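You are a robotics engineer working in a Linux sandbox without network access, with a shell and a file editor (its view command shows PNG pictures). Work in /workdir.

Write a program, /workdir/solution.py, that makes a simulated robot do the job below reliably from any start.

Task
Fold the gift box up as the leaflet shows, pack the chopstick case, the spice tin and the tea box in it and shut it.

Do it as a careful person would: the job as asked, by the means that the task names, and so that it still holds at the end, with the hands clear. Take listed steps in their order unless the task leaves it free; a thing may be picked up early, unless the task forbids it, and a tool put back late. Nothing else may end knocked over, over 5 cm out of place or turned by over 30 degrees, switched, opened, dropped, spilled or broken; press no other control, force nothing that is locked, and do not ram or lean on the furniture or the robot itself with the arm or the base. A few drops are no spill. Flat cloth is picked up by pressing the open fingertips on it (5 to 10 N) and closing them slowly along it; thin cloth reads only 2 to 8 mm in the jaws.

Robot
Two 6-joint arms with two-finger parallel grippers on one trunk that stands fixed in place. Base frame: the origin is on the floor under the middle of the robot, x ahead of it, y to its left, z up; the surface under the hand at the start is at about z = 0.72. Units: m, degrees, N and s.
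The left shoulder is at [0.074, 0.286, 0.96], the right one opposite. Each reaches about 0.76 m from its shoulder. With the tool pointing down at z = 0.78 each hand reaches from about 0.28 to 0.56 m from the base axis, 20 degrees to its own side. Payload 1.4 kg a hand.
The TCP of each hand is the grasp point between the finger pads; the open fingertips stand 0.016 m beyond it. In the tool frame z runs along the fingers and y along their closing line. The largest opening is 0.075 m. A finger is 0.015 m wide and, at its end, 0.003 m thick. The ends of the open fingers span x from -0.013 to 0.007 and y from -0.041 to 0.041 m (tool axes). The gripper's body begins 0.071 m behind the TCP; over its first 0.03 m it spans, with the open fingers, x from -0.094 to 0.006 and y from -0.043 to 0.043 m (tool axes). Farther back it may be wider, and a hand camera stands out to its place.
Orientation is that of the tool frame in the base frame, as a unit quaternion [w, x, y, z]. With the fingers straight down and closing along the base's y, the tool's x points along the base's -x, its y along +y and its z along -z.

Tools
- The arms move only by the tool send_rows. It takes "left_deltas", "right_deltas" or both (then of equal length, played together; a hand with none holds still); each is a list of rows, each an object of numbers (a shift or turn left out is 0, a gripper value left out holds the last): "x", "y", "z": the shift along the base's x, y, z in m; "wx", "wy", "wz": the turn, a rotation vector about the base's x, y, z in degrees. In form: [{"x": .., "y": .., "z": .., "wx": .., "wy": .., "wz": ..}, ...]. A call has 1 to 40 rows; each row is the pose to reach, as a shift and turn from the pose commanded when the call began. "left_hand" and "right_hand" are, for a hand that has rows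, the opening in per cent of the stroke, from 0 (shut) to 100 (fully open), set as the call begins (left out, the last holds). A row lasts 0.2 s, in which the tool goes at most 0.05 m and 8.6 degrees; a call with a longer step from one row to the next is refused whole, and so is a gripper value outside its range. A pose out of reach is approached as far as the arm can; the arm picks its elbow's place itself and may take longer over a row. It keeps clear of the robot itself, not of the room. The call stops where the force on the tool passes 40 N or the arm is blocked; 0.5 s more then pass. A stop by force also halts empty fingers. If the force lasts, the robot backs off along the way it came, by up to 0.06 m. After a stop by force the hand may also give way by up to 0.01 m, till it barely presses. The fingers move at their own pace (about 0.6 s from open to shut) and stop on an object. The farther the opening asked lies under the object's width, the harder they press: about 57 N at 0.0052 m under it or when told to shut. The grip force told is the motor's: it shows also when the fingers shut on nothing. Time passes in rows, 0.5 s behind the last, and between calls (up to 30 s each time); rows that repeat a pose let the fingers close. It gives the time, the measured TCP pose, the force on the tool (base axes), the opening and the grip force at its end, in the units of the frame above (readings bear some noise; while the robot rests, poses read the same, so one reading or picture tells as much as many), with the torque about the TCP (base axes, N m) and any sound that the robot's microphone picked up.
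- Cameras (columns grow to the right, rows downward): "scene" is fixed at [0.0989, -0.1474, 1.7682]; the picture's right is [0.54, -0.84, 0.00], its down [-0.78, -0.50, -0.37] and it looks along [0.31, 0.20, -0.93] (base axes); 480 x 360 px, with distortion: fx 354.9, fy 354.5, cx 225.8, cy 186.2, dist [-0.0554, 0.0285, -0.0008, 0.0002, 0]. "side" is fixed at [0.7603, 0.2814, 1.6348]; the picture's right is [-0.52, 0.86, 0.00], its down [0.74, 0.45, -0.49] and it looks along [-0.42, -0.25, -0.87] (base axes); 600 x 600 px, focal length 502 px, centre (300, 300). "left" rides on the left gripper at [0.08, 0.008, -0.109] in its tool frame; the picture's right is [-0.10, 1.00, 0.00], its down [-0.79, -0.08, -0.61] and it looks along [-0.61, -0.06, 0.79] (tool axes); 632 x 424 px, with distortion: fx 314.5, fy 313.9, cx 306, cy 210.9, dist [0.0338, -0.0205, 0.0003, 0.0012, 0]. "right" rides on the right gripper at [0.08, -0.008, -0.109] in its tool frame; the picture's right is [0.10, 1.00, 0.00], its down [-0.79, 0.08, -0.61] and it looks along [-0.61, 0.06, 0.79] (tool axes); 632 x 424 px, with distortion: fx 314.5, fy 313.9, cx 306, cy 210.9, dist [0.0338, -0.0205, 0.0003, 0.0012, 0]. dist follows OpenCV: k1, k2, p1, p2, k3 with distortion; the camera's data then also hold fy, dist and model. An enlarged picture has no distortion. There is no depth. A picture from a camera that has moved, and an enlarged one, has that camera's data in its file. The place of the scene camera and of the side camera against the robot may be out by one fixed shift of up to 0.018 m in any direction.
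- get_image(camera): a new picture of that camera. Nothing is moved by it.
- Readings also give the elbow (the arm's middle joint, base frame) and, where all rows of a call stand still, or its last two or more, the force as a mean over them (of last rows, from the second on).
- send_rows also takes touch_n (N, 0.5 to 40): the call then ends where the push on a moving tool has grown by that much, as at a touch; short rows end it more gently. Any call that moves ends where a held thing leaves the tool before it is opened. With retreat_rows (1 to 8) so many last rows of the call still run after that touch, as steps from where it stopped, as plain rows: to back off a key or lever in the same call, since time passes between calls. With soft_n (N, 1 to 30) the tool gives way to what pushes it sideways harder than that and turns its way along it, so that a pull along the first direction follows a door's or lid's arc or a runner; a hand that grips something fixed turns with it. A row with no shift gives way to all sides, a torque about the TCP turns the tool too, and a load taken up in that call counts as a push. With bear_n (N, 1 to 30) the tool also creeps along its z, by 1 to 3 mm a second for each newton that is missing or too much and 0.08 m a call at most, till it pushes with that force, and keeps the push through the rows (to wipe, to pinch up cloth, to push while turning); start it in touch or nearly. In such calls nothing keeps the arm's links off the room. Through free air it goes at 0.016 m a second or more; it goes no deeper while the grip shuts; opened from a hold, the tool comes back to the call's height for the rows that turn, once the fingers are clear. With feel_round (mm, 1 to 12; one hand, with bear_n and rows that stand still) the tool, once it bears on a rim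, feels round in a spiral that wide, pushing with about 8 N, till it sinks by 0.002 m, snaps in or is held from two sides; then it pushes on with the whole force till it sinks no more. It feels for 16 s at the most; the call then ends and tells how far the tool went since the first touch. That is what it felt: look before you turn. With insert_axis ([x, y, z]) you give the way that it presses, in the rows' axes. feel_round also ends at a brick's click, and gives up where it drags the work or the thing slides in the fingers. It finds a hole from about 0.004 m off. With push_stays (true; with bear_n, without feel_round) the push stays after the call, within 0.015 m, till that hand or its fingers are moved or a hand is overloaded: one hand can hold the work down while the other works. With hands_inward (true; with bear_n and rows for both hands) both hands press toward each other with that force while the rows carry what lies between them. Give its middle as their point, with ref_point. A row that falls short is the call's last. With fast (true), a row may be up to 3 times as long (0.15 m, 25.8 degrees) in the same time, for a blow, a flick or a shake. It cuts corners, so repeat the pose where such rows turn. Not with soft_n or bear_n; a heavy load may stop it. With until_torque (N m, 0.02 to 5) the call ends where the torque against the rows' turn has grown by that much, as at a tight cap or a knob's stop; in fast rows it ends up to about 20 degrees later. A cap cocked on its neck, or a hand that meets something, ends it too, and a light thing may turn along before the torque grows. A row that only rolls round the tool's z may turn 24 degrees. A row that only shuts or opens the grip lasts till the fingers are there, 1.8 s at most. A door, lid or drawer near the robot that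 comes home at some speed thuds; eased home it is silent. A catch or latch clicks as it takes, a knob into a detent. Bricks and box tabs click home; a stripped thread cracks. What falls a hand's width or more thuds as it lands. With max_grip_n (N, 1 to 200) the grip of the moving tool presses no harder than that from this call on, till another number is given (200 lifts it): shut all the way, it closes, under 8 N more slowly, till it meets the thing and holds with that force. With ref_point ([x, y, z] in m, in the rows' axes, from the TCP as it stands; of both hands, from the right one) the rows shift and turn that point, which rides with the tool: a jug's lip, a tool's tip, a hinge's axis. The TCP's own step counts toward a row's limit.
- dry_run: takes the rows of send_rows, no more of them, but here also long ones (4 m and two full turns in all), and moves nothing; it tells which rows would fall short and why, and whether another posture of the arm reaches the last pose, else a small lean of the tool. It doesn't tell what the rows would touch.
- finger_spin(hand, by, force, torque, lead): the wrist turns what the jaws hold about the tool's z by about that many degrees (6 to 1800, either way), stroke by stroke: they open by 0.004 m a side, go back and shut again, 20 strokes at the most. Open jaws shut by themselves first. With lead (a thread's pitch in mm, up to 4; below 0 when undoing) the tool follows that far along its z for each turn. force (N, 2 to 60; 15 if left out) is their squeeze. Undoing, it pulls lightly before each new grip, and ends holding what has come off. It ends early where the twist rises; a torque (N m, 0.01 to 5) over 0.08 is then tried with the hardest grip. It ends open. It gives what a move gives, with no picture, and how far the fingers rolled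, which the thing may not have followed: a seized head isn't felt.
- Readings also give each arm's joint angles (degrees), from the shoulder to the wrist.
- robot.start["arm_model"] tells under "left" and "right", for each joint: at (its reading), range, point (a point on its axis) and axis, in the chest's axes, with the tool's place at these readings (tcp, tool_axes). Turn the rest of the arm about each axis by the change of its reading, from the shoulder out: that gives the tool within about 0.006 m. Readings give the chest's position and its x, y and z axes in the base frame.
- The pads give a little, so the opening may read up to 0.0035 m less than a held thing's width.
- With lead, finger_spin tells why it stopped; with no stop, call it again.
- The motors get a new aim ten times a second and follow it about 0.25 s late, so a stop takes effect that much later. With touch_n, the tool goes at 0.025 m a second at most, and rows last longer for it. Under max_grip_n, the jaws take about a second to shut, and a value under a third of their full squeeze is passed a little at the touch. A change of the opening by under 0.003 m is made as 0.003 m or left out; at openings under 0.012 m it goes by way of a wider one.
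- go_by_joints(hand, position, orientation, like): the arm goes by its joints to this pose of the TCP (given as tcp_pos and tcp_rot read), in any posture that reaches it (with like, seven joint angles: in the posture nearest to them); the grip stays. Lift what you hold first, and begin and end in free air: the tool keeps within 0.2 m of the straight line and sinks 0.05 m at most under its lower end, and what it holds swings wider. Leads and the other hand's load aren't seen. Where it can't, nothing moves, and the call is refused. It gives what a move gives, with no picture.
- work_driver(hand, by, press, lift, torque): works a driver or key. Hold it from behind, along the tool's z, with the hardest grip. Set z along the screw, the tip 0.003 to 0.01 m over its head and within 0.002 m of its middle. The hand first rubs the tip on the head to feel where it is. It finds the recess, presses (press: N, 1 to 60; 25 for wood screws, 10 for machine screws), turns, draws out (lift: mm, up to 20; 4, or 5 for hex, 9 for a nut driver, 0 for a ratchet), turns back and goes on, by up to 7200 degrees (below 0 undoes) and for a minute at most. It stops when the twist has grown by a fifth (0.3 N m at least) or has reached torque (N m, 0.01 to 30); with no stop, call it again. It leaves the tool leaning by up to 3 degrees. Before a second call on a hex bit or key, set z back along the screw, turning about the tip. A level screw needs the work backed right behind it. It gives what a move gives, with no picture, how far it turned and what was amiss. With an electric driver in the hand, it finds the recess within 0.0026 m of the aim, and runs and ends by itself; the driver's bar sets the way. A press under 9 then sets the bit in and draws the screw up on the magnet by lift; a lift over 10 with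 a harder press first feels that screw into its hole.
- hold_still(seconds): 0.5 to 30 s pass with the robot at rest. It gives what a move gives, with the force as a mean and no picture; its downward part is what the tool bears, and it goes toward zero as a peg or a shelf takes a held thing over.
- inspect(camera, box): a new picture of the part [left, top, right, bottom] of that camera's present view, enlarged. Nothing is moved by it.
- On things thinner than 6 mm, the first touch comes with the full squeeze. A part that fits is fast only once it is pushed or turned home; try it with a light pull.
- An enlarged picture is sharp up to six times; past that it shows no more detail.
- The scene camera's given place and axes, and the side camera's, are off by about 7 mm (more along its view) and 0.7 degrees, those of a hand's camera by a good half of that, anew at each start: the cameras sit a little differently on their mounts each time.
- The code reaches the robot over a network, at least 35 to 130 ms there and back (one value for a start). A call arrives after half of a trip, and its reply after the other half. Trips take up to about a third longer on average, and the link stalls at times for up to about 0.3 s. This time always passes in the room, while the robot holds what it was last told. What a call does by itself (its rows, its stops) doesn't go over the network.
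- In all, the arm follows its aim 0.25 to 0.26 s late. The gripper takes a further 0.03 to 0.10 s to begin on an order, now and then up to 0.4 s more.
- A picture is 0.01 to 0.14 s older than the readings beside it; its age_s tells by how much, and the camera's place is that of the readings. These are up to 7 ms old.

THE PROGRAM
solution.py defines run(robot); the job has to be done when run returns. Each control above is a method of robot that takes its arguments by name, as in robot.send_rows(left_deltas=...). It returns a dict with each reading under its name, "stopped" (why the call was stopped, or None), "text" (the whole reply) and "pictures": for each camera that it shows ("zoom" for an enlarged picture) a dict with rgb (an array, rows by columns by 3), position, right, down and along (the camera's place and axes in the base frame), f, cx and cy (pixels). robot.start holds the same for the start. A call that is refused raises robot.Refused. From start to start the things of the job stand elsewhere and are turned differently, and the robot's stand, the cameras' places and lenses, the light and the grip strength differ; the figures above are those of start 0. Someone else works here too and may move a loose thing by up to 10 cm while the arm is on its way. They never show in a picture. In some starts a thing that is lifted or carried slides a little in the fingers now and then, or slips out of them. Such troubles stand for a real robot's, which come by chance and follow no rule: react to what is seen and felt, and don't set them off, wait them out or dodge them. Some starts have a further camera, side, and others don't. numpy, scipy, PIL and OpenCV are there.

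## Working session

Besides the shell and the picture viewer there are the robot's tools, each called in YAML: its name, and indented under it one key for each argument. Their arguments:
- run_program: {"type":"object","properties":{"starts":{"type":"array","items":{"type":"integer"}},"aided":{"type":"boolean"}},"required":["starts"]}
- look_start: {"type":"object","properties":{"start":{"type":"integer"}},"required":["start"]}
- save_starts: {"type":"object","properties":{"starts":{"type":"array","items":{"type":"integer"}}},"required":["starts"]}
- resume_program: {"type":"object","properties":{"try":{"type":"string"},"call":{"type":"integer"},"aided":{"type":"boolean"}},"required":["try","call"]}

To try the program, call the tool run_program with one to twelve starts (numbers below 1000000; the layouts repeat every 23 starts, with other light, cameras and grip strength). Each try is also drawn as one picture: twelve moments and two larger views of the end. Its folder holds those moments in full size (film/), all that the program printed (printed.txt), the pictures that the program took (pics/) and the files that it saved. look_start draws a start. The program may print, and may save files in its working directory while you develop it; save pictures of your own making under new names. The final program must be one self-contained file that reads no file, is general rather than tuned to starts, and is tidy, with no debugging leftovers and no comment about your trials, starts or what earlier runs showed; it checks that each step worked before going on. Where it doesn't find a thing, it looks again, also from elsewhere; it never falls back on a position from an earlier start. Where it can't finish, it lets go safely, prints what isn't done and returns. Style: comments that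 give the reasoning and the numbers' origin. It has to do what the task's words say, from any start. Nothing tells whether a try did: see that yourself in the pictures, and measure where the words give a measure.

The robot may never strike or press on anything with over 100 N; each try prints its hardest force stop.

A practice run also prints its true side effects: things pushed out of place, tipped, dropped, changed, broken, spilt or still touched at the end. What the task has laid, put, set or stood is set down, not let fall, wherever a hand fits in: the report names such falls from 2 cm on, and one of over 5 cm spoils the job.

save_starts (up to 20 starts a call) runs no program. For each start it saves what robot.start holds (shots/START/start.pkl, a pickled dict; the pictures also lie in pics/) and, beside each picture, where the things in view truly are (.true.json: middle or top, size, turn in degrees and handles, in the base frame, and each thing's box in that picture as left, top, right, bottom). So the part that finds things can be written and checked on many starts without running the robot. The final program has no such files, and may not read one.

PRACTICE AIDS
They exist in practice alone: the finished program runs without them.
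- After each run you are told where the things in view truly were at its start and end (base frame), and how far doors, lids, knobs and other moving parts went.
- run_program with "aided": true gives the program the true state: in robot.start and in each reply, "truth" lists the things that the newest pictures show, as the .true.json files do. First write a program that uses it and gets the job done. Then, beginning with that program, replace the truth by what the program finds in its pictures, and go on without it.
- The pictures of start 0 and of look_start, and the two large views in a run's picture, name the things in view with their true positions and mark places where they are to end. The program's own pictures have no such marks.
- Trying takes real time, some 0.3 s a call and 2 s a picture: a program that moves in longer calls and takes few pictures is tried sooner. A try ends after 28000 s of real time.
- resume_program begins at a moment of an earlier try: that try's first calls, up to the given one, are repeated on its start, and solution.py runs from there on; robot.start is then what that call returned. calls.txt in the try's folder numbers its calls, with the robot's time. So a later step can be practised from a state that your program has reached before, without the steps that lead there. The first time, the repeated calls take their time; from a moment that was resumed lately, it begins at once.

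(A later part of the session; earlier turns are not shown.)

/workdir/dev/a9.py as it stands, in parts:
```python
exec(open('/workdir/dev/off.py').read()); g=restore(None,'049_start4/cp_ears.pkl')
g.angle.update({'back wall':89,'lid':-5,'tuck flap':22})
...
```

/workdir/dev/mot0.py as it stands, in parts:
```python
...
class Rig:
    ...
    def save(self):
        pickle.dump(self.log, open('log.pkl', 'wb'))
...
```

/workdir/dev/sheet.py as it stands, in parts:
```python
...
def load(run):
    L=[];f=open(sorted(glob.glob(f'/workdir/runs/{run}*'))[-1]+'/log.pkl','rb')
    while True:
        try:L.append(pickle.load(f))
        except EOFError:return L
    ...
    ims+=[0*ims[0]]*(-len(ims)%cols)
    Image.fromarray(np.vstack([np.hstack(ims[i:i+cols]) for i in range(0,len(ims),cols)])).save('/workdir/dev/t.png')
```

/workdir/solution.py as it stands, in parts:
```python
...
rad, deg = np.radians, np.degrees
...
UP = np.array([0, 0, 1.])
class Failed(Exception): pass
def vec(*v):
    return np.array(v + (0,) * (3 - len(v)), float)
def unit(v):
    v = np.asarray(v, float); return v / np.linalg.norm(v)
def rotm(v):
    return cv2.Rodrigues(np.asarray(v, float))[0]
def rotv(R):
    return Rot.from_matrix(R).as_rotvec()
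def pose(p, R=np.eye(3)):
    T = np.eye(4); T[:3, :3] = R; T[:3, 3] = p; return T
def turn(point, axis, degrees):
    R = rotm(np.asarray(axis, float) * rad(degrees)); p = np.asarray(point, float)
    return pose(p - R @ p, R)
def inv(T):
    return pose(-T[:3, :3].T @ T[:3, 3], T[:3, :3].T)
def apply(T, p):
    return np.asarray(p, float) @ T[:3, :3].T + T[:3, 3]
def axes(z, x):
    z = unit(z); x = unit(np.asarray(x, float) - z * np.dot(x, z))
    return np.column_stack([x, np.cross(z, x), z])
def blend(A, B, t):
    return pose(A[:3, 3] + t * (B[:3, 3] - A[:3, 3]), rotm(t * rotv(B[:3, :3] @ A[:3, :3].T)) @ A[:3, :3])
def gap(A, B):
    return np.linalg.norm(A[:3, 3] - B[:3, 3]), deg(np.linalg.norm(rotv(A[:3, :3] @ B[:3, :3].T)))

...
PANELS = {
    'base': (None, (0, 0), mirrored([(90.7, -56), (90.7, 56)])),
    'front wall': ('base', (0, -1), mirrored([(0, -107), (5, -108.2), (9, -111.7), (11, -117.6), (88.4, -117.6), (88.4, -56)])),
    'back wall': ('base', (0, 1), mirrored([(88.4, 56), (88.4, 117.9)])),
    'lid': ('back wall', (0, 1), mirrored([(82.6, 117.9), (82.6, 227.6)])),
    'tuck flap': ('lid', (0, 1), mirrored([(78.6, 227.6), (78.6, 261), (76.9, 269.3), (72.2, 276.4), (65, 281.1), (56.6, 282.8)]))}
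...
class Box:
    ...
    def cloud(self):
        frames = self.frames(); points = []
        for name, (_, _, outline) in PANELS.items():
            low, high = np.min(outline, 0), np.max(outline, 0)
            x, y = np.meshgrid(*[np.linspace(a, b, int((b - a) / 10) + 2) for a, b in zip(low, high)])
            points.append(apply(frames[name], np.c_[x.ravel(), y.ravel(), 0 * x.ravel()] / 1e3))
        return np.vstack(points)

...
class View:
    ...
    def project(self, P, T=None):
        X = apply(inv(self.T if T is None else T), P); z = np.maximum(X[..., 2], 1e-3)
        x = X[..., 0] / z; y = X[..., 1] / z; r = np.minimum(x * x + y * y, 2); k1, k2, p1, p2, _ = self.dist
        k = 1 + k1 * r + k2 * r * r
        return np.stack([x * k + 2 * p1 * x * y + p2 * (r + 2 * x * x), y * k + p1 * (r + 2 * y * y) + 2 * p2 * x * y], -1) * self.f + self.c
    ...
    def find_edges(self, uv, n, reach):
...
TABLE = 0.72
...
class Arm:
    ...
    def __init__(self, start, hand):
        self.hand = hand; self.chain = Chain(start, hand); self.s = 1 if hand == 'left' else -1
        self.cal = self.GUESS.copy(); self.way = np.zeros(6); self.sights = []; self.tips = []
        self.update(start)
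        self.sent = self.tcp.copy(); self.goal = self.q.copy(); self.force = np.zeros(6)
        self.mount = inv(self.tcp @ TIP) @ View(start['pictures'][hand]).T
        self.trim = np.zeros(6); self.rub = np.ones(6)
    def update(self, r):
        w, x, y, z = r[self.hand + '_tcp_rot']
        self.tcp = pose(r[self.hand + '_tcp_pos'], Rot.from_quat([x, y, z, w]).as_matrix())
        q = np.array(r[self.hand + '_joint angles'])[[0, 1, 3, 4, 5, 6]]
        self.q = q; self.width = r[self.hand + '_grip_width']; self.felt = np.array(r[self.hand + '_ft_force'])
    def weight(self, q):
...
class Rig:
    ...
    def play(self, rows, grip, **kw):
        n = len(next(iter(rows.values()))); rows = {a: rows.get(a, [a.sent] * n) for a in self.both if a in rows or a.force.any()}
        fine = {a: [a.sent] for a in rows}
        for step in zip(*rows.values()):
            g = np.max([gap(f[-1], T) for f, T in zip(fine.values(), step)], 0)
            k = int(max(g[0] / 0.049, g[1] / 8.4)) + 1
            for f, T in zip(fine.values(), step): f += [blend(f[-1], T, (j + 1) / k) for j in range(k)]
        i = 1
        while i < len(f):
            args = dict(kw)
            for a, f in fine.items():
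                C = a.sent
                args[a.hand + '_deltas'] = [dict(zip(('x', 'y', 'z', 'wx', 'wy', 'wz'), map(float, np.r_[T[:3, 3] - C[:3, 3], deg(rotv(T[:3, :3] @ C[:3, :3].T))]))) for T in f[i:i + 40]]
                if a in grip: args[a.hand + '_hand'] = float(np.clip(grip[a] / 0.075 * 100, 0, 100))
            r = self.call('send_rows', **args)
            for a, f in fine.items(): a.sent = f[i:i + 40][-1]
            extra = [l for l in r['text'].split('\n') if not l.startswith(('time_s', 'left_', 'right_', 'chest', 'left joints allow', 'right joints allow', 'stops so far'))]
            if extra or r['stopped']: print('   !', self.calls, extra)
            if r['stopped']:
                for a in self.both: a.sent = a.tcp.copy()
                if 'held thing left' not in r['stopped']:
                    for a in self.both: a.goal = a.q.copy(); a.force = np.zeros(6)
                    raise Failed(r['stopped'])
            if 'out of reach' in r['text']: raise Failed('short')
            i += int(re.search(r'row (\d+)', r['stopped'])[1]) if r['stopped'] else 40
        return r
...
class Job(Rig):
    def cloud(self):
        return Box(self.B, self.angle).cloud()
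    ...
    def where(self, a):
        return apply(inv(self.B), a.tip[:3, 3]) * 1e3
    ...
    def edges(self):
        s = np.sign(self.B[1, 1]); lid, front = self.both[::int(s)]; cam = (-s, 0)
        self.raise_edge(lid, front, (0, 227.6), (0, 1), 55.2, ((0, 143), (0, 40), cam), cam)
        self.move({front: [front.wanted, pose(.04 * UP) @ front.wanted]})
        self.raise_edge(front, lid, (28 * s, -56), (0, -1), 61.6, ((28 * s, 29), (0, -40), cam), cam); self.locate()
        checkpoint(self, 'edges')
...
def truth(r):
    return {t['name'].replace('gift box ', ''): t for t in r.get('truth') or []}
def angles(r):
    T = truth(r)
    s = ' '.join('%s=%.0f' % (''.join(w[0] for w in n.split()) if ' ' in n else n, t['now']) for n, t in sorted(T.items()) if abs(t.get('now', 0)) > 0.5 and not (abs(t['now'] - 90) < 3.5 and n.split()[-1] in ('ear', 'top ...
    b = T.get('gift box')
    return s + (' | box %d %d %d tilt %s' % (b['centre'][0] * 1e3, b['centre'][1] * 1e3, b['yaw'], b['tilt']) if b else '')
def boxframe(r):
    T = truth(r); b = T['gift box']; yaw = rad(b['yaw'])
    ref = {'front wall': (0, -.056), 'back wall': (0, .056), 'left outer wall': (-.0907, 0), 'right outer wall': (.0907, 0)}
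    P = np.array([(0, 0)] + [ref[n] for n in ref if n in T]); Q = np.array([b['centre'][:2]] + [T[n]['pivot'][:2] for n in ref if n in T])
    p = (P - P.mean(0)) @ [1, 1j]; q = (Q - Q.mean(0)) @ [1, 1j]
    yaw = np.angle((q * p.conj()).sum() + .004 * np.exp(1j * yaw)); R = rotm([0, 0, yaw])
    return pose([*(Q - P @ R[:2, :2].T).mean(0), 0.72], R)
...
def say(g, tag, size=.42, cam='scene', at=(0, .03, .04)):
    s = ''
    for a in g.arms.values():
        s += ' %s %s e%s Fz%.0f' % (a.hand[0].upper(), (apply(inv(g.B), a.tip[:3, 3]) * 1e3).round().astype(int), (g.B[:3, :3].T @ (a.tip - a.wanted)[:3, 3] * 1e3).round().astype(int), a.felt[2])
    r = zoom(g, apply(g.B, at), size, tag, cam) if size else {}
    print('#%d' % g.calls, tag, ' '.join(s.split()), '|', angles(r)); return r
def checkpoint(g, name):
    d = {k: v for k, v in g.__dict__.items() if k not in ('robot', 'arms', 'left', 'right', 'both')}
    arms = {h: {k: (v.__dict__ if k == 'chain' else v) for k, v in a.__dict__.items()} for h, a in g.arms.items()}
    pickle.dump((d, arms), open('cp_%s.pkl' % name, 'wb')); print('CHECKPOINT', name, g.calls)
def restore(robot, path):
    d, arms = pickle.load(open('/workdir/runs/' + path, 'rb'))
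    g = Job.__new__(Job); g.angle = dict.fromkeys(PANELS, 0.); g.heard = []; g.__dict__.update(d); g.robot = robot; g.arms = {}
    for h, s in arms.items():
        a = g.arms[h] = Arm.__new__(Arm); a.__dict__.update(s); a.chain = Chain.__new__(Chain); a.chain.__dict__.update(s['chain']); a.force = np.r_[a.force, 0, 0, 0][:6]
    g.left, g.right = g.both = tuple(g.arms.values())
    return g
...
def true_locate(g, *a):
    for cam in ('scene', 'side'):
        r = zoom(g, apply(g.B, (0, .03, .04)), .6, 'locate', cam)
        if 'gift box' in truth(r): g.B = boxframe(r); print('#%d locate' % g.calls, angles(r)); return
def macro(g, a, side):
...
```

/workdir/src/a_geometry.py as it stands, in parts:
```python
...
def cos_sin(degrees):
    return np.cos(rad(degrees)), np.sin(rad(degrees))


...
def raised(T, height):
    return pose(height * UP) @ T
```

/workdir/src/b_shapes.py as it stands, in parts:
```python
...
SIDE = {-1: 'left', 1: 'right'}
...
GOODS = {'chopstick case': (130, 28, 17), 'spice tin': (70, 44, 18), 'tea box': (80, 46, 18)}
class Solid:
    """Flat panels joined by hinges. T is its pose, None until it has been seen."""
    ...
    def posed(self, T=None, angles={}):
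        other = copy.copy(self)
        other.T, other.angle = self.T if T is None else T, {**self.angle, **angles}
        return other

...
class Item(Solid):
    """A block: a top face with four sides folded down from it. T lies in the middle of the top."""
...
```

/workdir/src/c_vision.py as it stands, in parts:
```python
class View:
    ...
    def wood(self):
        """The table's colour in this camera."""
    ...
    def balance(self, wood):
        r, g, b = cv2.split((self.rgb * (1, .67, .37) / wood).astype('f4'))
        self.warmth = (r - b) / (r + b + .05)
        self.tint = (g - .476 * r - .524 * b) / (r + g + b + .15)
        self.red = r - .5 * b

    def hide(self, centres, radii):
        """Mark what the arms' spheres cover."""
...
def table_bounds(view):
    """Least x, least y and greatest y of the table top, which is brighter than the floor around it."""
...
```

```bash
cd /workdir/src && cat > d_arm.py <<'E'
class Chain:
    """Kinematics of one arm. Of the seven joints listed, the third is fixed."""
    LIVE = [0, 1, 3, 4, 5, 6]

    def __init__(self, start, hand):
        model, chest = start['arm_model'][hand], np.array(start['chest position'])
        self.at, self.range, self.point, self.axis = (
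            np.array(model[key], float)[self.LIVE] for key in ('at', 'range', 'point', 'axis'))
        self.point, self.axis = self.point + chest, unit(self.axis)
        self.range[2, 0] = 18
        x, _, z = np.array(model['tool_axes'])
        self.tool = pose(model['tcp'] + chest, axes(z, x))

    def links(self, q):
        """The TCP's pose, and a point on and the direction of each joint's axis."""
        T, points, directions = np.eye(4), [], []
        for point, axis, angle in zip(self.point, self.axis, q - self.at):
            points.append(apply(T, point))
            directions.append(T[:3, :3] @ axis)
            T = T @ turn(point, axis, angle)
        return T @ self.tool, np.array(points), np.array(directions)

    def jacobian(self, q):
        T, points, directions = self.links(q)
        return T, np.vstack([np.cross(directions, T[:3, 3] - points).T, directions.T])

    def solve(self, goal, q, zero):
        """Damped least squares; a radian counts as 0.2 m. Gives the joints and what is left to go."""
        scale, (low, high) = np.array([1, 1, 1, .2, .2, .2]), self.range.T + zero
        for _ in range(40):
            T, J = self.jacobian(q)
            error = np.r_[(goal - T)[:3, 3], rad(rotv(goal @ inv(T)))] * scale
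            if norm(error) < 2e-4:
                break
            J = J * scale[:, None]
            for _ in range(2):
                step = deg(J.T @ np.linalg.solve(J @ J.T + 1e-4 * np.eye(6), error))
                J = J * np.where(step > 0, q < high, q > low)
            if abs(step).max() < .005:
                break
            q = np.clip(q + step * min(1, 25 / abs(step).max()), low, high)
        return q, norm(error)


TIP = pose(.016 * UP)
STIFF = rad([80, 80, 80, 15, 10, 10])
RUB = np.array([.4, .62, .62, .8, .8, 1])
RUB_LOAD = np.array([0, .09, .08, .3, 1.1, 0])
SAG = np.array([0, -.2, -.12, -.08, 0, 0])
FLEX = np.array([0, .065, .03, .45, .9, 0])
LASH = np.array([.18, .09, .03, .05, .1, .11])
SWEEP = np.array([1, 1, .8, .6, .5, .75])


class Arm:
    GUESS = np.array([0.] * 6 + [0, 0, 0, 0, -.9, 0] + [0] * 6)
    SPREAD = np.array([1, 1, 1, 4, 3, 3] + [20, 20, 15, .4, .4, 1] + [3, 3, 4, .4, .4, .4])

    def __init__(self, start, s):
        self.s, self.hand = s, SIDE[s]
        self.chain = Chain(start, self.hand)
        self.cal, self.sights = self.GUESS.copy(), []
        self.way, self.force = np.zeros(6), np.zeros(6)
        self.read(start)
        self.sent, self.goal = self.tcp, self.q
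        self.mount = inv(self.tcp @ TIP) @ View(start['pictures'][self.hand]).T
        self.park = pose((.27, -.38 * s, .9), axes(-UP, (-1, 0, 0)))
        self.load = None

    def read(self, reply):
        w, x, y, z = reply[self.hand + '_tcp_rot']
        self.tcp = pose(reply[self.hand + '_tcp_pos'], Rotation.from_quat([x, y, z, w]).as_matrix())
        self.q = np.array(reply[self.hand + '_joint angles'])[Chain.LIVE]
        self.width = reply[self.hand + '_grip_width']

    def weight(self, q):
        """Gravity's torque on each joint."""
        T, P, A = self.chain.links(q)
        centres = np.array([P[0], (P[1] + P[2]) / 2, (P[2] + P[3]) / 2, P[4], P[5], apply(T, mm(-35, 0, -85))])
        masses = np.array([0, 1.3, .9, .45, .35, .6])
        lever = np.array([masses[j:] @ (centres[j:] - P[j]) for j in range(6)])
        return 9.81 * (lever[:, 0] * A[:, 1] - lever[:, 1] * A[:, 0])

    @property
    def base(self):
        return pose(self.cal[6:9] / 1e3) @ turn(self.chain.point[0], self.cal[9:12], 1)

    @property
    def eye(self):
        return self.mount @ pose(self.cal[12:15] / 1e3, rotm(self.cal[15:]))

    def tip_at(self, q, way=0):
        return self.base @ self.chain.links(q + self.cal[:6] + FLEX * self.weight(q) - LASH * way)[0] @ TIP

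    @property
    def tip(self):
        return self.tip_at(self.q, self.way)

    @property
    def wanted(self):
        return self.tip_at(self.goal)

    def outward(self, point):
        """The level line from the arm's base to a point."""
        return (point - apply(self.base, self.chain.point[0])) * (1, 1, 0)

    def solve(self, T, near=(35, 45, 80, 50, 90, 0)):
        zero = self.cal[:6]
        q, error = self.chain.solve(inv(self.base) @ T @ inv(TIP), near + zero, zero)
        return q - zero - FLEX * self.weight(q), error

    def room(self, T):
        """Degrees to the nearest joint limit at this pose; -1 if it is out of reach."""
        q, error = self.solve(T)
        return -1 if error > 1e-3 else min((q - self.chain.range[:, 0]).min(), (self.chain.range[:, 1] - q).min())

    def spheres(self, q, width):
        """Centres and radii of spheres that cover the arm; the first twelve are the fingers."""
        T, P, A = self.chain.links(q + self.cal[:6])
        w = width * 500
        jaw = [(-2, w + 1, -7, 8), (-9, w + 2, -24, 14), (-8, w + 6, -48, 15), (-36, w + 6, -50, 16),
               (-55, w + 8, -66, 18), (-12, w + 8, -68, 18)] + [(x, 25 + w / 2, -88, 22) for x in (-14, -44, -74)]
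        hand = np.array([(x, s * y, z, r) for x, y, z, r in jaw for s in (-1, 1)]
                        + [(-44, 0, -120, 32), (-44, 0, -160, 34), (85, 0, -132, 26)]
                        + [(x, 0, -138, 14) for x in (5, 30, 55)]) / 1e3
        motor = A[4] * np.sign(A[4] @ np.cross(P[4] - P[3], np.cross(UP, P[3] - P[0])))
        links = np.vstack([np.linspace(P[4] + .06 * motor, P[4], 3), (P[3] + P[4]) / 2,
                           np.linspace(P[3], P[2], 6), np.linspace(P[2], P[1], 6)[1:4]])
        return (np.vstack([apply(self.base @ T @ TIP, hand[:, :3]), apply(self.base, links)]),
                np.r_[hand[:, 3], [.04] * len(links)])

    def calibrate(self):
        """Fit the arm's errors to its sights of the blank. Gives each sight's misfit in standard deviations."""
        def misfit(cal):
            self.cal = cal
            errors, base, eye = [(cal - self.GUESS) / self.SPREAD], self.base, TIP @ self.eye
            for q, T, weights in self.sights:
                E = inv(T) @ base @ self.chain.links(q + cal[:6])[0] @ eye
                e = weights @ np.r_[E[:3, 3], rotv(E)]
                errors.append(e / (1 + e @ e / 30) ** .25)
            return np.concatenate(errors)
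        best = least_squares(misfit, self.cal, method='lm', xtol=1e-4, ftol=1e-4).x
        return norm(misfit(best)[18:].reshape(-1, 6), axis=1)


E
cat > e_rig.py <<'E'
class Rig:
    """Both arms and the cameras, and what they know of the table."""

    def __init__(self, robot):
        self.robot, self.heard = robot, []
        self.arm = {s: Arm(robot.start, s) for s in SIDE}
        self.both = tuple(self.arm.values())
        self.box = Solid('gift box', PANELS, 1.6, 0.)
        self.items = {name: Item(name) for name in GOODS}
        self.scene, self.skew, self.wood = View(robot.start['pictures']['scene']), np.eye(4), {}
        self.bounds = None

    def call(self, control, **arguments):
        try:
            reply = getattr(self.robot, control)(**arguments)
        except self.robot.Refused as refusal:
            raise Failed(str(refusal))
        self.heard += re.findall(r'\w+', ' '.join(re.findall(r'heard:(.*)', reply['text'])))
        if 'left_tcp_pos' in reply:
            for a in self.both:
                a.read(reply)
        return reply

    def move(self, paths, speed=.18, spin=40, jaws={}, rest=1, squeeze=None):
        marks = {}
        for a, path in paths.items():
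            path = [m if isinstance(m, tuple) else (m,) for m in (path if isinstance(path, list) else [path])]
            marks[a] = [(a.wanted, a.force)] + [(T, np.concatenate([*load, np.zeros(6)])[:6]) for T, *load in path]
        steps = {a: [] for a in paths}
        for i in range(max(map(len, marks.values())) - 1):
            legs = {a: (m + m[-1:] * (i + 1))[i:i + 2] for a, m in marks.items()}
            longest = np.max([(*gap(A, B), norm(G - F)) for (A, F), (B, G) in legs.values()], 0)
            count = max(1, int(np.ceil(max(longest / (speed, spin, 25)) / .2)))
            for a, ((A, F), (B, G)) in legs.items():
                steps[a] += [(blend(A, B, t), F + t * (G - F)) for t in np.arange(1, count + 1) / count]
        rows, ends = {a: [] for a in paths}, {}
        for a in paths:
            q, way = a.goal, a.way
            stuck = q if a.force.any() else a.q - LASH * way
            for T, F in steps[a]:
                q, error = a.solve(T, q)
                if error > 3e-3:
                    raise Failed(f'the {a.hand} hand cannot reach')
                going = abs(q - stuck) > .12
                way, stuck = np.where(going, np.sign(q - stuck), way), np.where(going, q, stuck)
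                wrench = np.r_[F[:3], F[3:] + np.cross(T[:3, :3] @ TIP[:3, 3], F[:3])]
                lead = a.chain.jacobian(q)[1].T @ wrench / STIFF + way * (RUB + RUB_LOAD * abs(a.weight(q)) + LASH)
                rows[a].append(a.chain.links(q + SAG + lead)[0])
            rows[a] += rows[a][-1:] * rest
            ends[a] = q, way, F
        for a in paths:
            a.goal, a.way, a.force = ends[a]
        options = {a.hand + '_hand': float(np.clip(width / .075 * 100, 0, 100)) for a, width in jaws.items()}
        self.play(rows, dict(options, max_grip_n=squeeze) if squeeze else options)

    def play(self, rows, options):
        count = max(map(len, rows.values()))
        rows = {a: rows.get(a, [a.sent] * count) for a in self.both if a in rows or a.force.any()}
        queue = [[a.sent for a in rows]]
        for row in zip(*rows.values()):
            last = queue[-1]
            parts = int(np.max([np.divide(gap(A, B), (.049, 8.4)) for A, B in zip(last, row)])) + 1
            queue += [[blend(A, B, (i + 1) / parts) for A, B in zip(last, row)] for i in range(parts)]
        batch = dict(zip(rows, zip(*queue[1:41])))
        keys = 'x', 'y', 'z', 'wx', 'wy', 'wz'
        reply = self.call('send_rows', **options, **{
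            a.hand + '_deltas': [dict(zip(keys, np.r_[(T - a.sent)[:3, 3], rotv(T @ inv(a.sent))].tolist()))
                                 for T in poses] for a, poses in batch.items()})
        stopped, done = reply['stopped'], 40
        for a in self.both:
            a.sent = a.tcp if stopped else batch.get(a, [a.sent])[-1]
        if stopped and 'held thing left' in stopped and not any(a.load for a in rows):
            row = re.search(r'row (\d+)', stopped)
            done = int(row[1]) if row else done
        elif stopped or 'out of reach' in reply['text']:
            for a in self.both:
                a.sent, a.goal, a.force = a.tcp, a.q, np.zeros(6)
            raise Failed(stopped or 'a hand fell short')
        if queue[done + 1:]:
            self.play(dict(zip(rows, map(list, zip(*queue[done + 1:])))), options)

    def set_jaws(self, a, width, squeeze=None, rest=2):
        self.move({a: (a.wanted, a.force)}, jaws={a: width}, squeeze=squeeze, rest=rest)

    def gauge(self, a, width, ignore=None):
        """A function of the joints: the arm's distance to the things, the table, the trunk and the other arm."""
        other = self.arm[-a.s]
        others, sizes = other.spheres(other.q, other.width)
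        things = [t for t in (self.box, *self.items.values()) if t.T is not None and t.name != ignore]
        tree = cKDTree(np.vstack([t.cloud() for t in things] + [vec(0)]))
        trunk = apply(a.base, (0, 0, .855))

        def clearance(q):
            P, r = a.spheres(q, width)
            if a.load:
                ends = np.outer(np.linspace(-.5, .5, 5), vec(a.load.length - a.load.width))
                P, r = np.vstack([P, apply(a.tip_at(q) @ a.load.T, ends)]), np.r_[r, [.03] * 5]
            to_trunk = norm(np.maximum(abs(P - trunk) - (.18, .42, .035), 0), axis=1)
            to_other = (norm(P[:, None] - others, axis=2) - sizes).min(1)
            return np.array([(tree.query(P)[0] - r).min(), (P[:, 2] - r).min() - TABLE,
                             (to_trunk - r).min() - .005, (to_other - r)[12:].min() - .02])
        return clearance

    def reach(self, a, goal, width=None):
        """Go to a pose round all obstacles: the shortest way through a random web of postures."""
        if a.room(goal) < 0:
            raise Failed(f'the {a.hand} hand cannot reach')
        clearance, other = self.gauge(a, max(a.width, width or 0)), self.arm[-a.s]
        nodes, random = [a.goal, a.solve(goal)[0]], np.random.default_rng(0)
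        if clearance(nodes[1])[3] < .01 and not other.force.any() and gap(other.wanted, other.park)[0] > .02:
            self.reach(other, other.park)
            return self.reach(a, goal, width)
        need = np.minimum(np.minimum(*map(clearance, nodes)) - .002, .018)
        nodes += [a.solve(raised(T, up) @ pose(-back * UP))[0] for T in (a.wanted, goal)
                  for up, back in ((.04, 0), (.09, 0), (0, .05), (.05, .05))] + [a.solve(a.park)[0]]
        for i, j in random.integers(len(nodes), size=(60, 2)):
            q = nodes[i] + random.uniform() * (nodes[j] - nodes[i]) + random.normal(0, (14, 12, 12, 20, 20, 35))
            nodes.append(np.clip(q, *(a.chain.range + (4, -4)).T))
        heap, seen = [(0, 0, 0, [a.goal])], set()
        while heap:
            cost, i, _, path = heapq.heappop(heap)
            leg = np.linspace(nodes[i], path[-1], int(abs((nodes[i] - path[-1]) * SWEEP).max() / 2) + 1, False)
            if i in seen or not all((clearance(q) >= need).all() for q in leg):
                continue
            seen.add(i)
            path = path + [*leg[::3][::-1]]
            if i == 1:
                return self.move({a: [a.tip_at(q) for q in path[2:-1]] + [goal]}, .2,
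                                 jaws={} if width is None else {a: width})
            for j in set(range(len(nodes))) - seen:
                heapq.heappush(heap, (cost + norm((nodes[j] - nodes[i]) * SWEEP) + 3, j, i, path))
        raise Failed(f'the {a.hand} hand finds no free way')

    def view(self, camera, reply):
        view = View(next(iter(reply['pictures'].values())))
        view.T = next((a.tip @ a.eye for a in self.both if a.hand == camera), self.skew @ view.T)
        if camera not in self.wood:
            self.wood[camera] = view.wood()
        view.balance(self.wood[camera])
        for a in self.both:
            view.hide(*a.spheres(a.q, a.width))
        return view

    def look(self, camera):
        return self.view(camera, self.call('get_image', camera=camera))

    def zoom(self, thing, margin):
        """The scene camera's enlarged picture of a thing and so much around it."""
        points = np.vstack([thing.cloud() + margin * vec(*cos_sin(angle)) for angle in range(0, 360, 45)])
        pixels = self.scene.project(apply(inv(self.skew), points))
        low = np.clip(pixels.min(0), 0, self.scene.size - 60)
        box = np.r_[low, np.clip(pixels.max(0), low + 60, self.scene.size)]
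        return self.view('scene', self.call('inspect', camera='scene', box=box.astype(int).tolist()))

    def find_blank(self):
        self.move({a: turn(a.chain.point[0], UP, -30 * a.s) @ raised(a.park, .03) for a in self.both})
        view = self.look('scene')
        self.bounds = table_bounds(view)
        box = search([view], self.box.posed(pose((.45, 0, TABLE))), (.25, .35), range(0, 360, 5), .005)[0]
        view = self.zoom(box, .03)
        given = inv(self.skew) @ view.T
        box = fit([view], box, (20, 12, 6, 4, 3, 3), camera=(.012,) * 3 + (.7,) * 3)
        if box.share < .4:
            raise Failed('the flat box is not in view')
        self.box, self.skew = box, view.T @ inv(given)

    def sight(self, a):
        view, wide = self.look(a.hand), len(a.sights) < 2
        if wide:
            view.T = self.box.T @ inv(search([view], self.box, (.08, .08), range(-12, 13, 3))[0].T) @ view.T
        box = fit([view], self.box, (40, 30) * wide + (25, 15, 8, 4, 3, 3), (0,) * 6, camera=(.05,) * 3 + (15,) * 3)
        log('sight', box.points, box.share)
        if box.points > 70 and box.share > .5:
            doubt = np.linalg.inv(box.information) + np.diag([.0004] * 3 + [.12] * 3) ** 2
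            a.sights.append((a.q + FLEX * a.weight(a.q) - LASH * a.way, view.T,
                             np.linalg.cholesky(np.linalg.inv(doubt)).T))
            a.calibrate()

    def calibrate(self, a):
        random = np.random.default_rng(0)
        for _ in range(4):
            before, middle = self.box.T, apply(self.box.T, mm(0, 50))
            a.sights, poses, clearance = [], [], self.gauge(a, 0)
            while len(poses) < 40:
                c, s = cos_sin(random.uniform(-40, 140))
                R = axes((random.uniform(-.4, .9), a.s * random.uniform(-.3, 1.1), -1), (-c, -a.s * s, 0))
                gaze = R @ (-.4, 0, .9)
                eye = middle + vec(*random.uniform(-.06, .06, 2)) - gaze * random.uniform(.22, .3)
                T = pose(eye - R @ a.mount[:3, 3], R)
                if gaze[2] < -.6 and T[1, 3] * a.s < .1 and T[0, 3] < .5 and a.room(T) > 12:
                    q = a.solve(T)[0]
                    poses += [(T, q)] * bool(clearance(q).min() > .05)
            tour = [min(poses, key=lambda p: abs(p[1] - a.q).sum())]
            while len(tour) < 8:
                tour.append(max(poses, key=lambda p: min(norm(p[1] - q) for _, q in tour)))
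            while tour:
                tour.sort(key=lambda p: -abs(p[1] - a.q).max())
                T = tour.pop()[0]
                if a.room(T) > 4:
                    self.reach(a, T, 0)
                    self.sight(a)
            self.reach(a, a.park)
            self.locate()
            moved, turned = gap(before, self.box.T)
            log('cal', a.hand, a.cal, a.calibrate(), moved * 1e3, turned)
            if moved < .002 and turned < 1 and (a.calibrate() < 8).sum() >= 6:
                return
            a.cal = a.GUESS.copy()
        raise Failed(f'the {a.hand} arm could not be calibrated')

    def locate(self, hinges={}, hands=()):
        """Find the box again, and the angles of these hinges (name: how far each may be out)."""
        views = [self.zoom(self.box, .04)] + [self.look(a.hand) for a in hands]
        box = fit(views, self.box, (24, 16, 10, 6, 4, 3), hinges=hinges)
        if box.share < .6 or box.points < 40:
            views = [self.zoom(self.box, .14)] + [self.look(a.hand) for a in self.both]
            box = search(views, self.box, (.13, .13), range(-48, 49, 4))[0]
            box = fit(views, box, (24, 16, 10, 6, 4, 3), hinges=hinges)
            if box.share < .4 or box.points < 40:
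                raise Failed('the box is not to be seen where and as it should be')
        self.box = box


E
cat > dbg.py <<'E'
import builtins, os, sys, pickle, time
np.set_printoptions(precision=1, suppress=True, linewidth=200)
def log(*a):
    s = ' '.join('%.2f' % x if isinstance(x, float) else str(x) for x in a)
    with open('out.txt', 'a') as f: builtins.print(' '.join(s.split()).replace('[ ', '['), file=f)
print = log
Rig.calls = 0; Rig.align = None; Rig.true = {}; Rig.clock = 0
def truth(r):
    return {t['name'].replace('gift box ', ''): t for t in r.get('truth') or []}
def short(n):
    return ''.join(w[0] for w in n.split()) if ' ' in n else n
def true_box(T):
    b = T['gift box']; yaw = rad(b['yaw'])
    ref = {'front wall': (0, -.056), 'back wall': (0, .056), 'left outer wall': (-.0907, 0), 'right outer wall': (.0907, 0)}
    P = np.array([(0, 0)] + [ref[n] for n in ref if n in T]); Q = np.array([b['centre'][:2]] + [T[n]['pivot'][:2] for n in ref if n in T])
    p = (P - P.mean(0)) @ [1, 1j]; q = (Q - Q.mean(0)) @ [1, 1j]
    R = rotm([0, 0, deg(np.angle((q * p.conj()).sum() + .004 * np.exp(1j * yaw)))])
    return pose([*(Q - P @ R[:2, :2].T).mean(0), 0.72], R)
def angles(T):
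    s = ' '.join('%s=%.0f' % (short(n), t['now']) for n, t in sorted(T.items()) if abs(t.get('now', 0)) > 1.5 and not (abs(t['now'] - 90) < 2.5 and n.split()[-1] in ('ear', 'top', 'wall')))
    b = T.get('gift box')
    return s + (' | box %d %d %d' % (b['centre'][0] * 1e3, b['centre'][1] * 1e3, b['yaw']) + (' tilt %d' % b['tilt'] if b['tilt'] else '') if b else '')
def wrap(cls, name):
    def deco(f):
        inner = getattr(cls, name); setattr(cls, name, lambda g, *a, **k: f(g, inner, *a, **k))
    return deco
@wrap(Rig, 'call')
def _(g, inner, control, **k):
    r = inner(g, control, **k); g.calls += 1; g.clock = r.get('time_s', g.clock)
    if r.get('pictures'): g.true = truth(r)
    else:
        for a in g.both: a.felt = r.get(a.hand + '_ft_force', (0, 0, 0))
        extra = [l[:150] for l in r['text'].split('\n') if not l.startswith(('time_s', 'left_', 'right_', 'chest', 'left joints allow', 'right joints allow', 'stops so far'))]
        if extra: log('!%d' % g.calls, *extra)
    return r
@wrap(Rig, 'view')
def _(g, inner, camera, r):
    v = inner(g, camera, r); f = sys._getframe(3)
    if camera == 'scene': g.seen = g.true
    e = dict(tag=f.f_code.co_name, cam=camera, n=g.calls, pic=next(iter(r['pictures'].values())), T=v.T, wood=g.wood[camera], spheres=[a.spheres(a.q, a.width) for a in g.both], tips=[a.tip for a in g.both],
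             truth=g.true, align=g.align, box=(g.box.T, dict(g.box.angle)), items={n: i.T for n, i in g.items.items()})
    with open('log.pkl', 'ab') as f: pickle.dump(e, f)
    return v
def miss(g, T, truly, period=360):
    E = inv(g.align @ truly) @ T; return np.r_[E[:2, 3] * 1e3, (rotv(E)[2] + period / 2) % period - period / 2]
@wrap(Rig, 'locate')
def _(g, inner, hinges={}, hands=(), **k):
    try: return inner(g, hinges, hands, **k)
    finally:
        b = g.box; T = g.seen
        if g.align is None and 'gift box' in T: g.align = b.T @ inv(true_box(T))
        log('#%d locate' % g.calls, b.points, b.share, 'err', miss(g, b.T, true_box(T)) if 'gift box' in T else np.r_[b.T[:2, 3] * 1e3, rotv(b.T)[2]].round(), *['%s %.0f/%.0f' % (short(n), b.angle[n], T.get(n, {}).get('now', np.nan)) for n in hinges])
def say(g, tag, size=.42, cam='scene', at=(0, .03, .04)):
    s = ''; B = g.box.T
    for a in g.both:
        if gap(a.wanted, a.park)[0] > .02: s += ' %s %s e%s' % (a.hand[0].upper(), (apply(inv(B), a.tip[:3, 3]) * 1e3).round().astype(int), (B[:3, :3].T @ (a.tip - a.wanted)[:3, 3] * 1e3).round().astype(int)) + (' w%.0f' % (a.width * 1e3)) * (a.width > .001)
    if size and (SHOW is True or sys._getframe(1).f_code.co_name in SHOW):
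        v = g.scene if cam == 'scene' or g.side_view is None else g.side_view; p = apply(B, at); u = v.project(p); h = v.f[0] * size / norm(p - v.T[:3, 3]) / 2 * v.size / v.size[1]
        r = g.call('inspect', camera='scene' if v is g.scene else 'side', box=np.r_[np.maximum(u - h, 0), np.minimum(u + h, v.size)].astype(int).tolist()); s += ' | ' + angles(g.true)
        with open('log.pkl', 'ab') as f: pickle.dump(dict(tag=tag, n=g.calls, pic=r['pictures']['zoom']), f)
    log('#%d' % g.calls, tag, s)
SHOW = ()
def pack(o):
    if isinstance(o, Solid): return ('Solid', o.name, o.T, o.angle)
    if isinstance(o, (Arm, Chain, View)): return ('obj', type(o).__name__, pack(o.__dict__))
    return {k: pack(v) for k, v in o.items() if k not in ('robot', 'both')} if isinstance(o, dict) else o
def unpack(o):
    if isinstance(o, tuple) and o and isinstance(o[0], str):
        if o[0] == 'Solid':
            s = (Item(o[1]) if o[1] in GOODS else Solid(o[1], PANELS, 1.6, 0.)).posed(*o[2:]); s.points = 0; s.share = 0.; return s
        if o[0] == 'obj':
            c = globals()[o[1]]; x = c.__new__(c); x.__dict__.update(unpack(o[2])); return x
    return {k: unpack(v) for k, v in o.items()} if isinstance(o, dict) else o
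def checkpoint(g, name):
    pickle.dump(pack(g.__dict__), open('cp_%s.pkl' % name, 'wb')); log('CHECKPOINT', name, g.calls, 't=%.0f' % g.clock, time.strftime('%H:%M:%S'))
def restore(robot, path):
    g = Job.__new__(Job); g.__dict__.update(unpack(pickle.load(open('/workdir/runs/' + path, 'rb')))); g.robot = robot; g.both = tuple(g.arm.values()); return g
def fresh(robot):
    g = Job(robot); p = robot.start['pictures'].get('side'); g.side_view = p and View(p); return g
def guarded(f):
    def run(robot):
        try: f(robot)
        except Exception:
            import traceback; log([(f.name, f.lineno) for f in traceback.extract_tb(sys.exc_info()[2])][1:], repr(sys.exc_info()[1]))
    return run
E
cat > f_job.py <<'E'
class Job(Rig):
    def survey(self):
        self.find_blank()
        for a in self.both:
            self.calibrate(a)
        checkpoint(self, 'cal')
E
cat > x.py <<'E'
@guarded
def run(robot):
    g = fresh(robot); log(time.strftime('%H:%M:%S')); g.survey(); log(np.array(g.bounds)*100)
    g.move({a: turn(a.chain.point[0], UP, -30 * a.s) @ raised(a.park, .03) for a in g.both}, jaws={a: .075 for a in g.both})
    g.look('scene'); T = g.true
    for n in GOODS:
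        if n not in T: continue
        it = g.items[n] = g.items[n].posed(g.align @ pose((*T[n]['centre'][:2], TABLE + .018), rotm(T[n]['yaw'] * UP))); g.zoom(it, .05)
    for n, it in g.items.items():
        if it.T is None: continue
        a = g.arm[-1 if it.T[1, 3] > 0 else 1]; o = a.outward(it.T[:3, 3])
        g.reach(a, pose(it.T[:3, 3], axes(unit(o) * max(0, norm(o) - .4) * 4 - UP, -o + .2 * vec(0, -a.s))) @ pose(-.07 * UP)); g.look(a.hand); say(g, n)
E
cat > b <<'E'
#!/bin/bash
cd /workdir/src; cat [a-g]_*.py dbg.py ${1:-x.py} > ../solution.py; python3 -m py_compile ../solution.py; rm -f ../dev/t.png
E
cat > off.py <<'E'
import glob
for f in sorted(glob.glob('/workdir/src/[a-g]_*.py'))+['/workdir/src/dbg.py']: exec(open(f).read())
print = log = builtins.print
sys.path.insert(0,'/workdir/dev'); from sheet import load
from PIL import Image
def review(e):
    v=View(e['pic']); v.T=e['T'].copy(); v.balance(e['wood'])
    for s in e['spheres']: v.hide(*s)
    return v
def grid(ims,cols,W=None):
    if W: ims=[cv2.resize(i,(W,W*i.shape[0]//i.shape[1]),interpolation=cv2.INTER_AREA) for i in ims]
    H=max(i.shape[0] for i in ims); W=max(i.shape[1] for i in ims); ims=[np.pad(i,((0,H-i.shape[0]),(0,W-i.shape[1]),(0,0))) for i in ims]; ims+=[0*ims[0]]*(-len(ims)%cols)
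    Image.fromarray(np.vstack([np.hstack(ims[i:i+cols]) for i in range(0,len(ims),cols)])).save('/workdir/dev/t.png')
def draw(v,thing,screen=None,tag=''):
    im=(255*(v.rgb/255)**.7*(.6+.4*v.clear[...,None])).astype('u1'); k,p,uv,n,o=v.edges(thing,screen); d,ok=v.find_edges(thing,uv,n,o,3)
    for u,g_,oo in zip(uv,ok&(abs(d)<2),o): cv2.circle(im,tuple(np.round(u).astype(int).tolist()),1,((0,255,0) if oo else (255,255,0)) if g_ else (255,0,0) if oo else (255,0,255),-1)
    cv2.putText(im,tag,(3,16),0,.55,(255,255,255),2); return im
E
cat > f <<'E'
#!/usr/bin/env python3
# dry run of the built solution.py on a kinematic stand-in with blank pictures: catches typos and unreachable poses
import os,sys; os.chdir('/tmp')
if os.path.exists('out.txt'): os.remove('out.txt')
exec(open('/workdir/solution.py').read())
class Fake:
    class Refused(Exception): pass
    start = pickle.load(open('/workdir/shots/%s/start.pkl' % (sys.argv[1:] or [4])[0], 'rb'))
    def send_rows(s, **k): return dict(stopped=None, text='left_ heard: click, click')
    def get_image(s, camera, box=None): return dict(text='', pictures={'zoom': s.start['pictures'][camera]})
    inspect = get_image
@wrap(Rig, 'play')
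def _(g, inner, rows, o):
    inner(g, rows, o)
    for a in rows:
        a.q = a.goal.copy()
        if a.hand + '_hand' in o: a.width = o[a.hand + '_hand'] * .00075
def fit(views, thing, *a, _fit=fit, **k):
    T = [v.T for v in views]; n = len(_fit(views, thing, *a, **k).information)
    for v, t in zip(views, T): v.T = t
    t = thing.posed(); t.points = 200; t.share = .9; t.information = np.eye(n) * 1e8; return t
def search(views, thing, half, *a, _s=search, **k):
    r = _s(views, thing, half, *a, **k); return r if half[0] > .2 else (thing, .8)
if os.path.exists('/workdir/src/fake.py'): exec(open('/workdir/src/fake.py').read())
t0 = time.time(); run(Fake())
builtins.print(*open('out.txt').read().splitlines()[-3:], 'cpu %.0f' % (time.time() - t0), sep='\n')
E
chmod +x b f; ./b; ./f
```

```text
cal right [0. 0. 0. 0. 0. 0. 0. 0. 0. 0. -0.9 0. 0. 0. 0. 0. 0. 0. ] [0. 0. 0. 0. 0. 0. 0. 0.] 0.00 0.00
CHECKPOINT cal 39 t=0 08:35:34
[16. -59.2 59.6]
cpu 8
```

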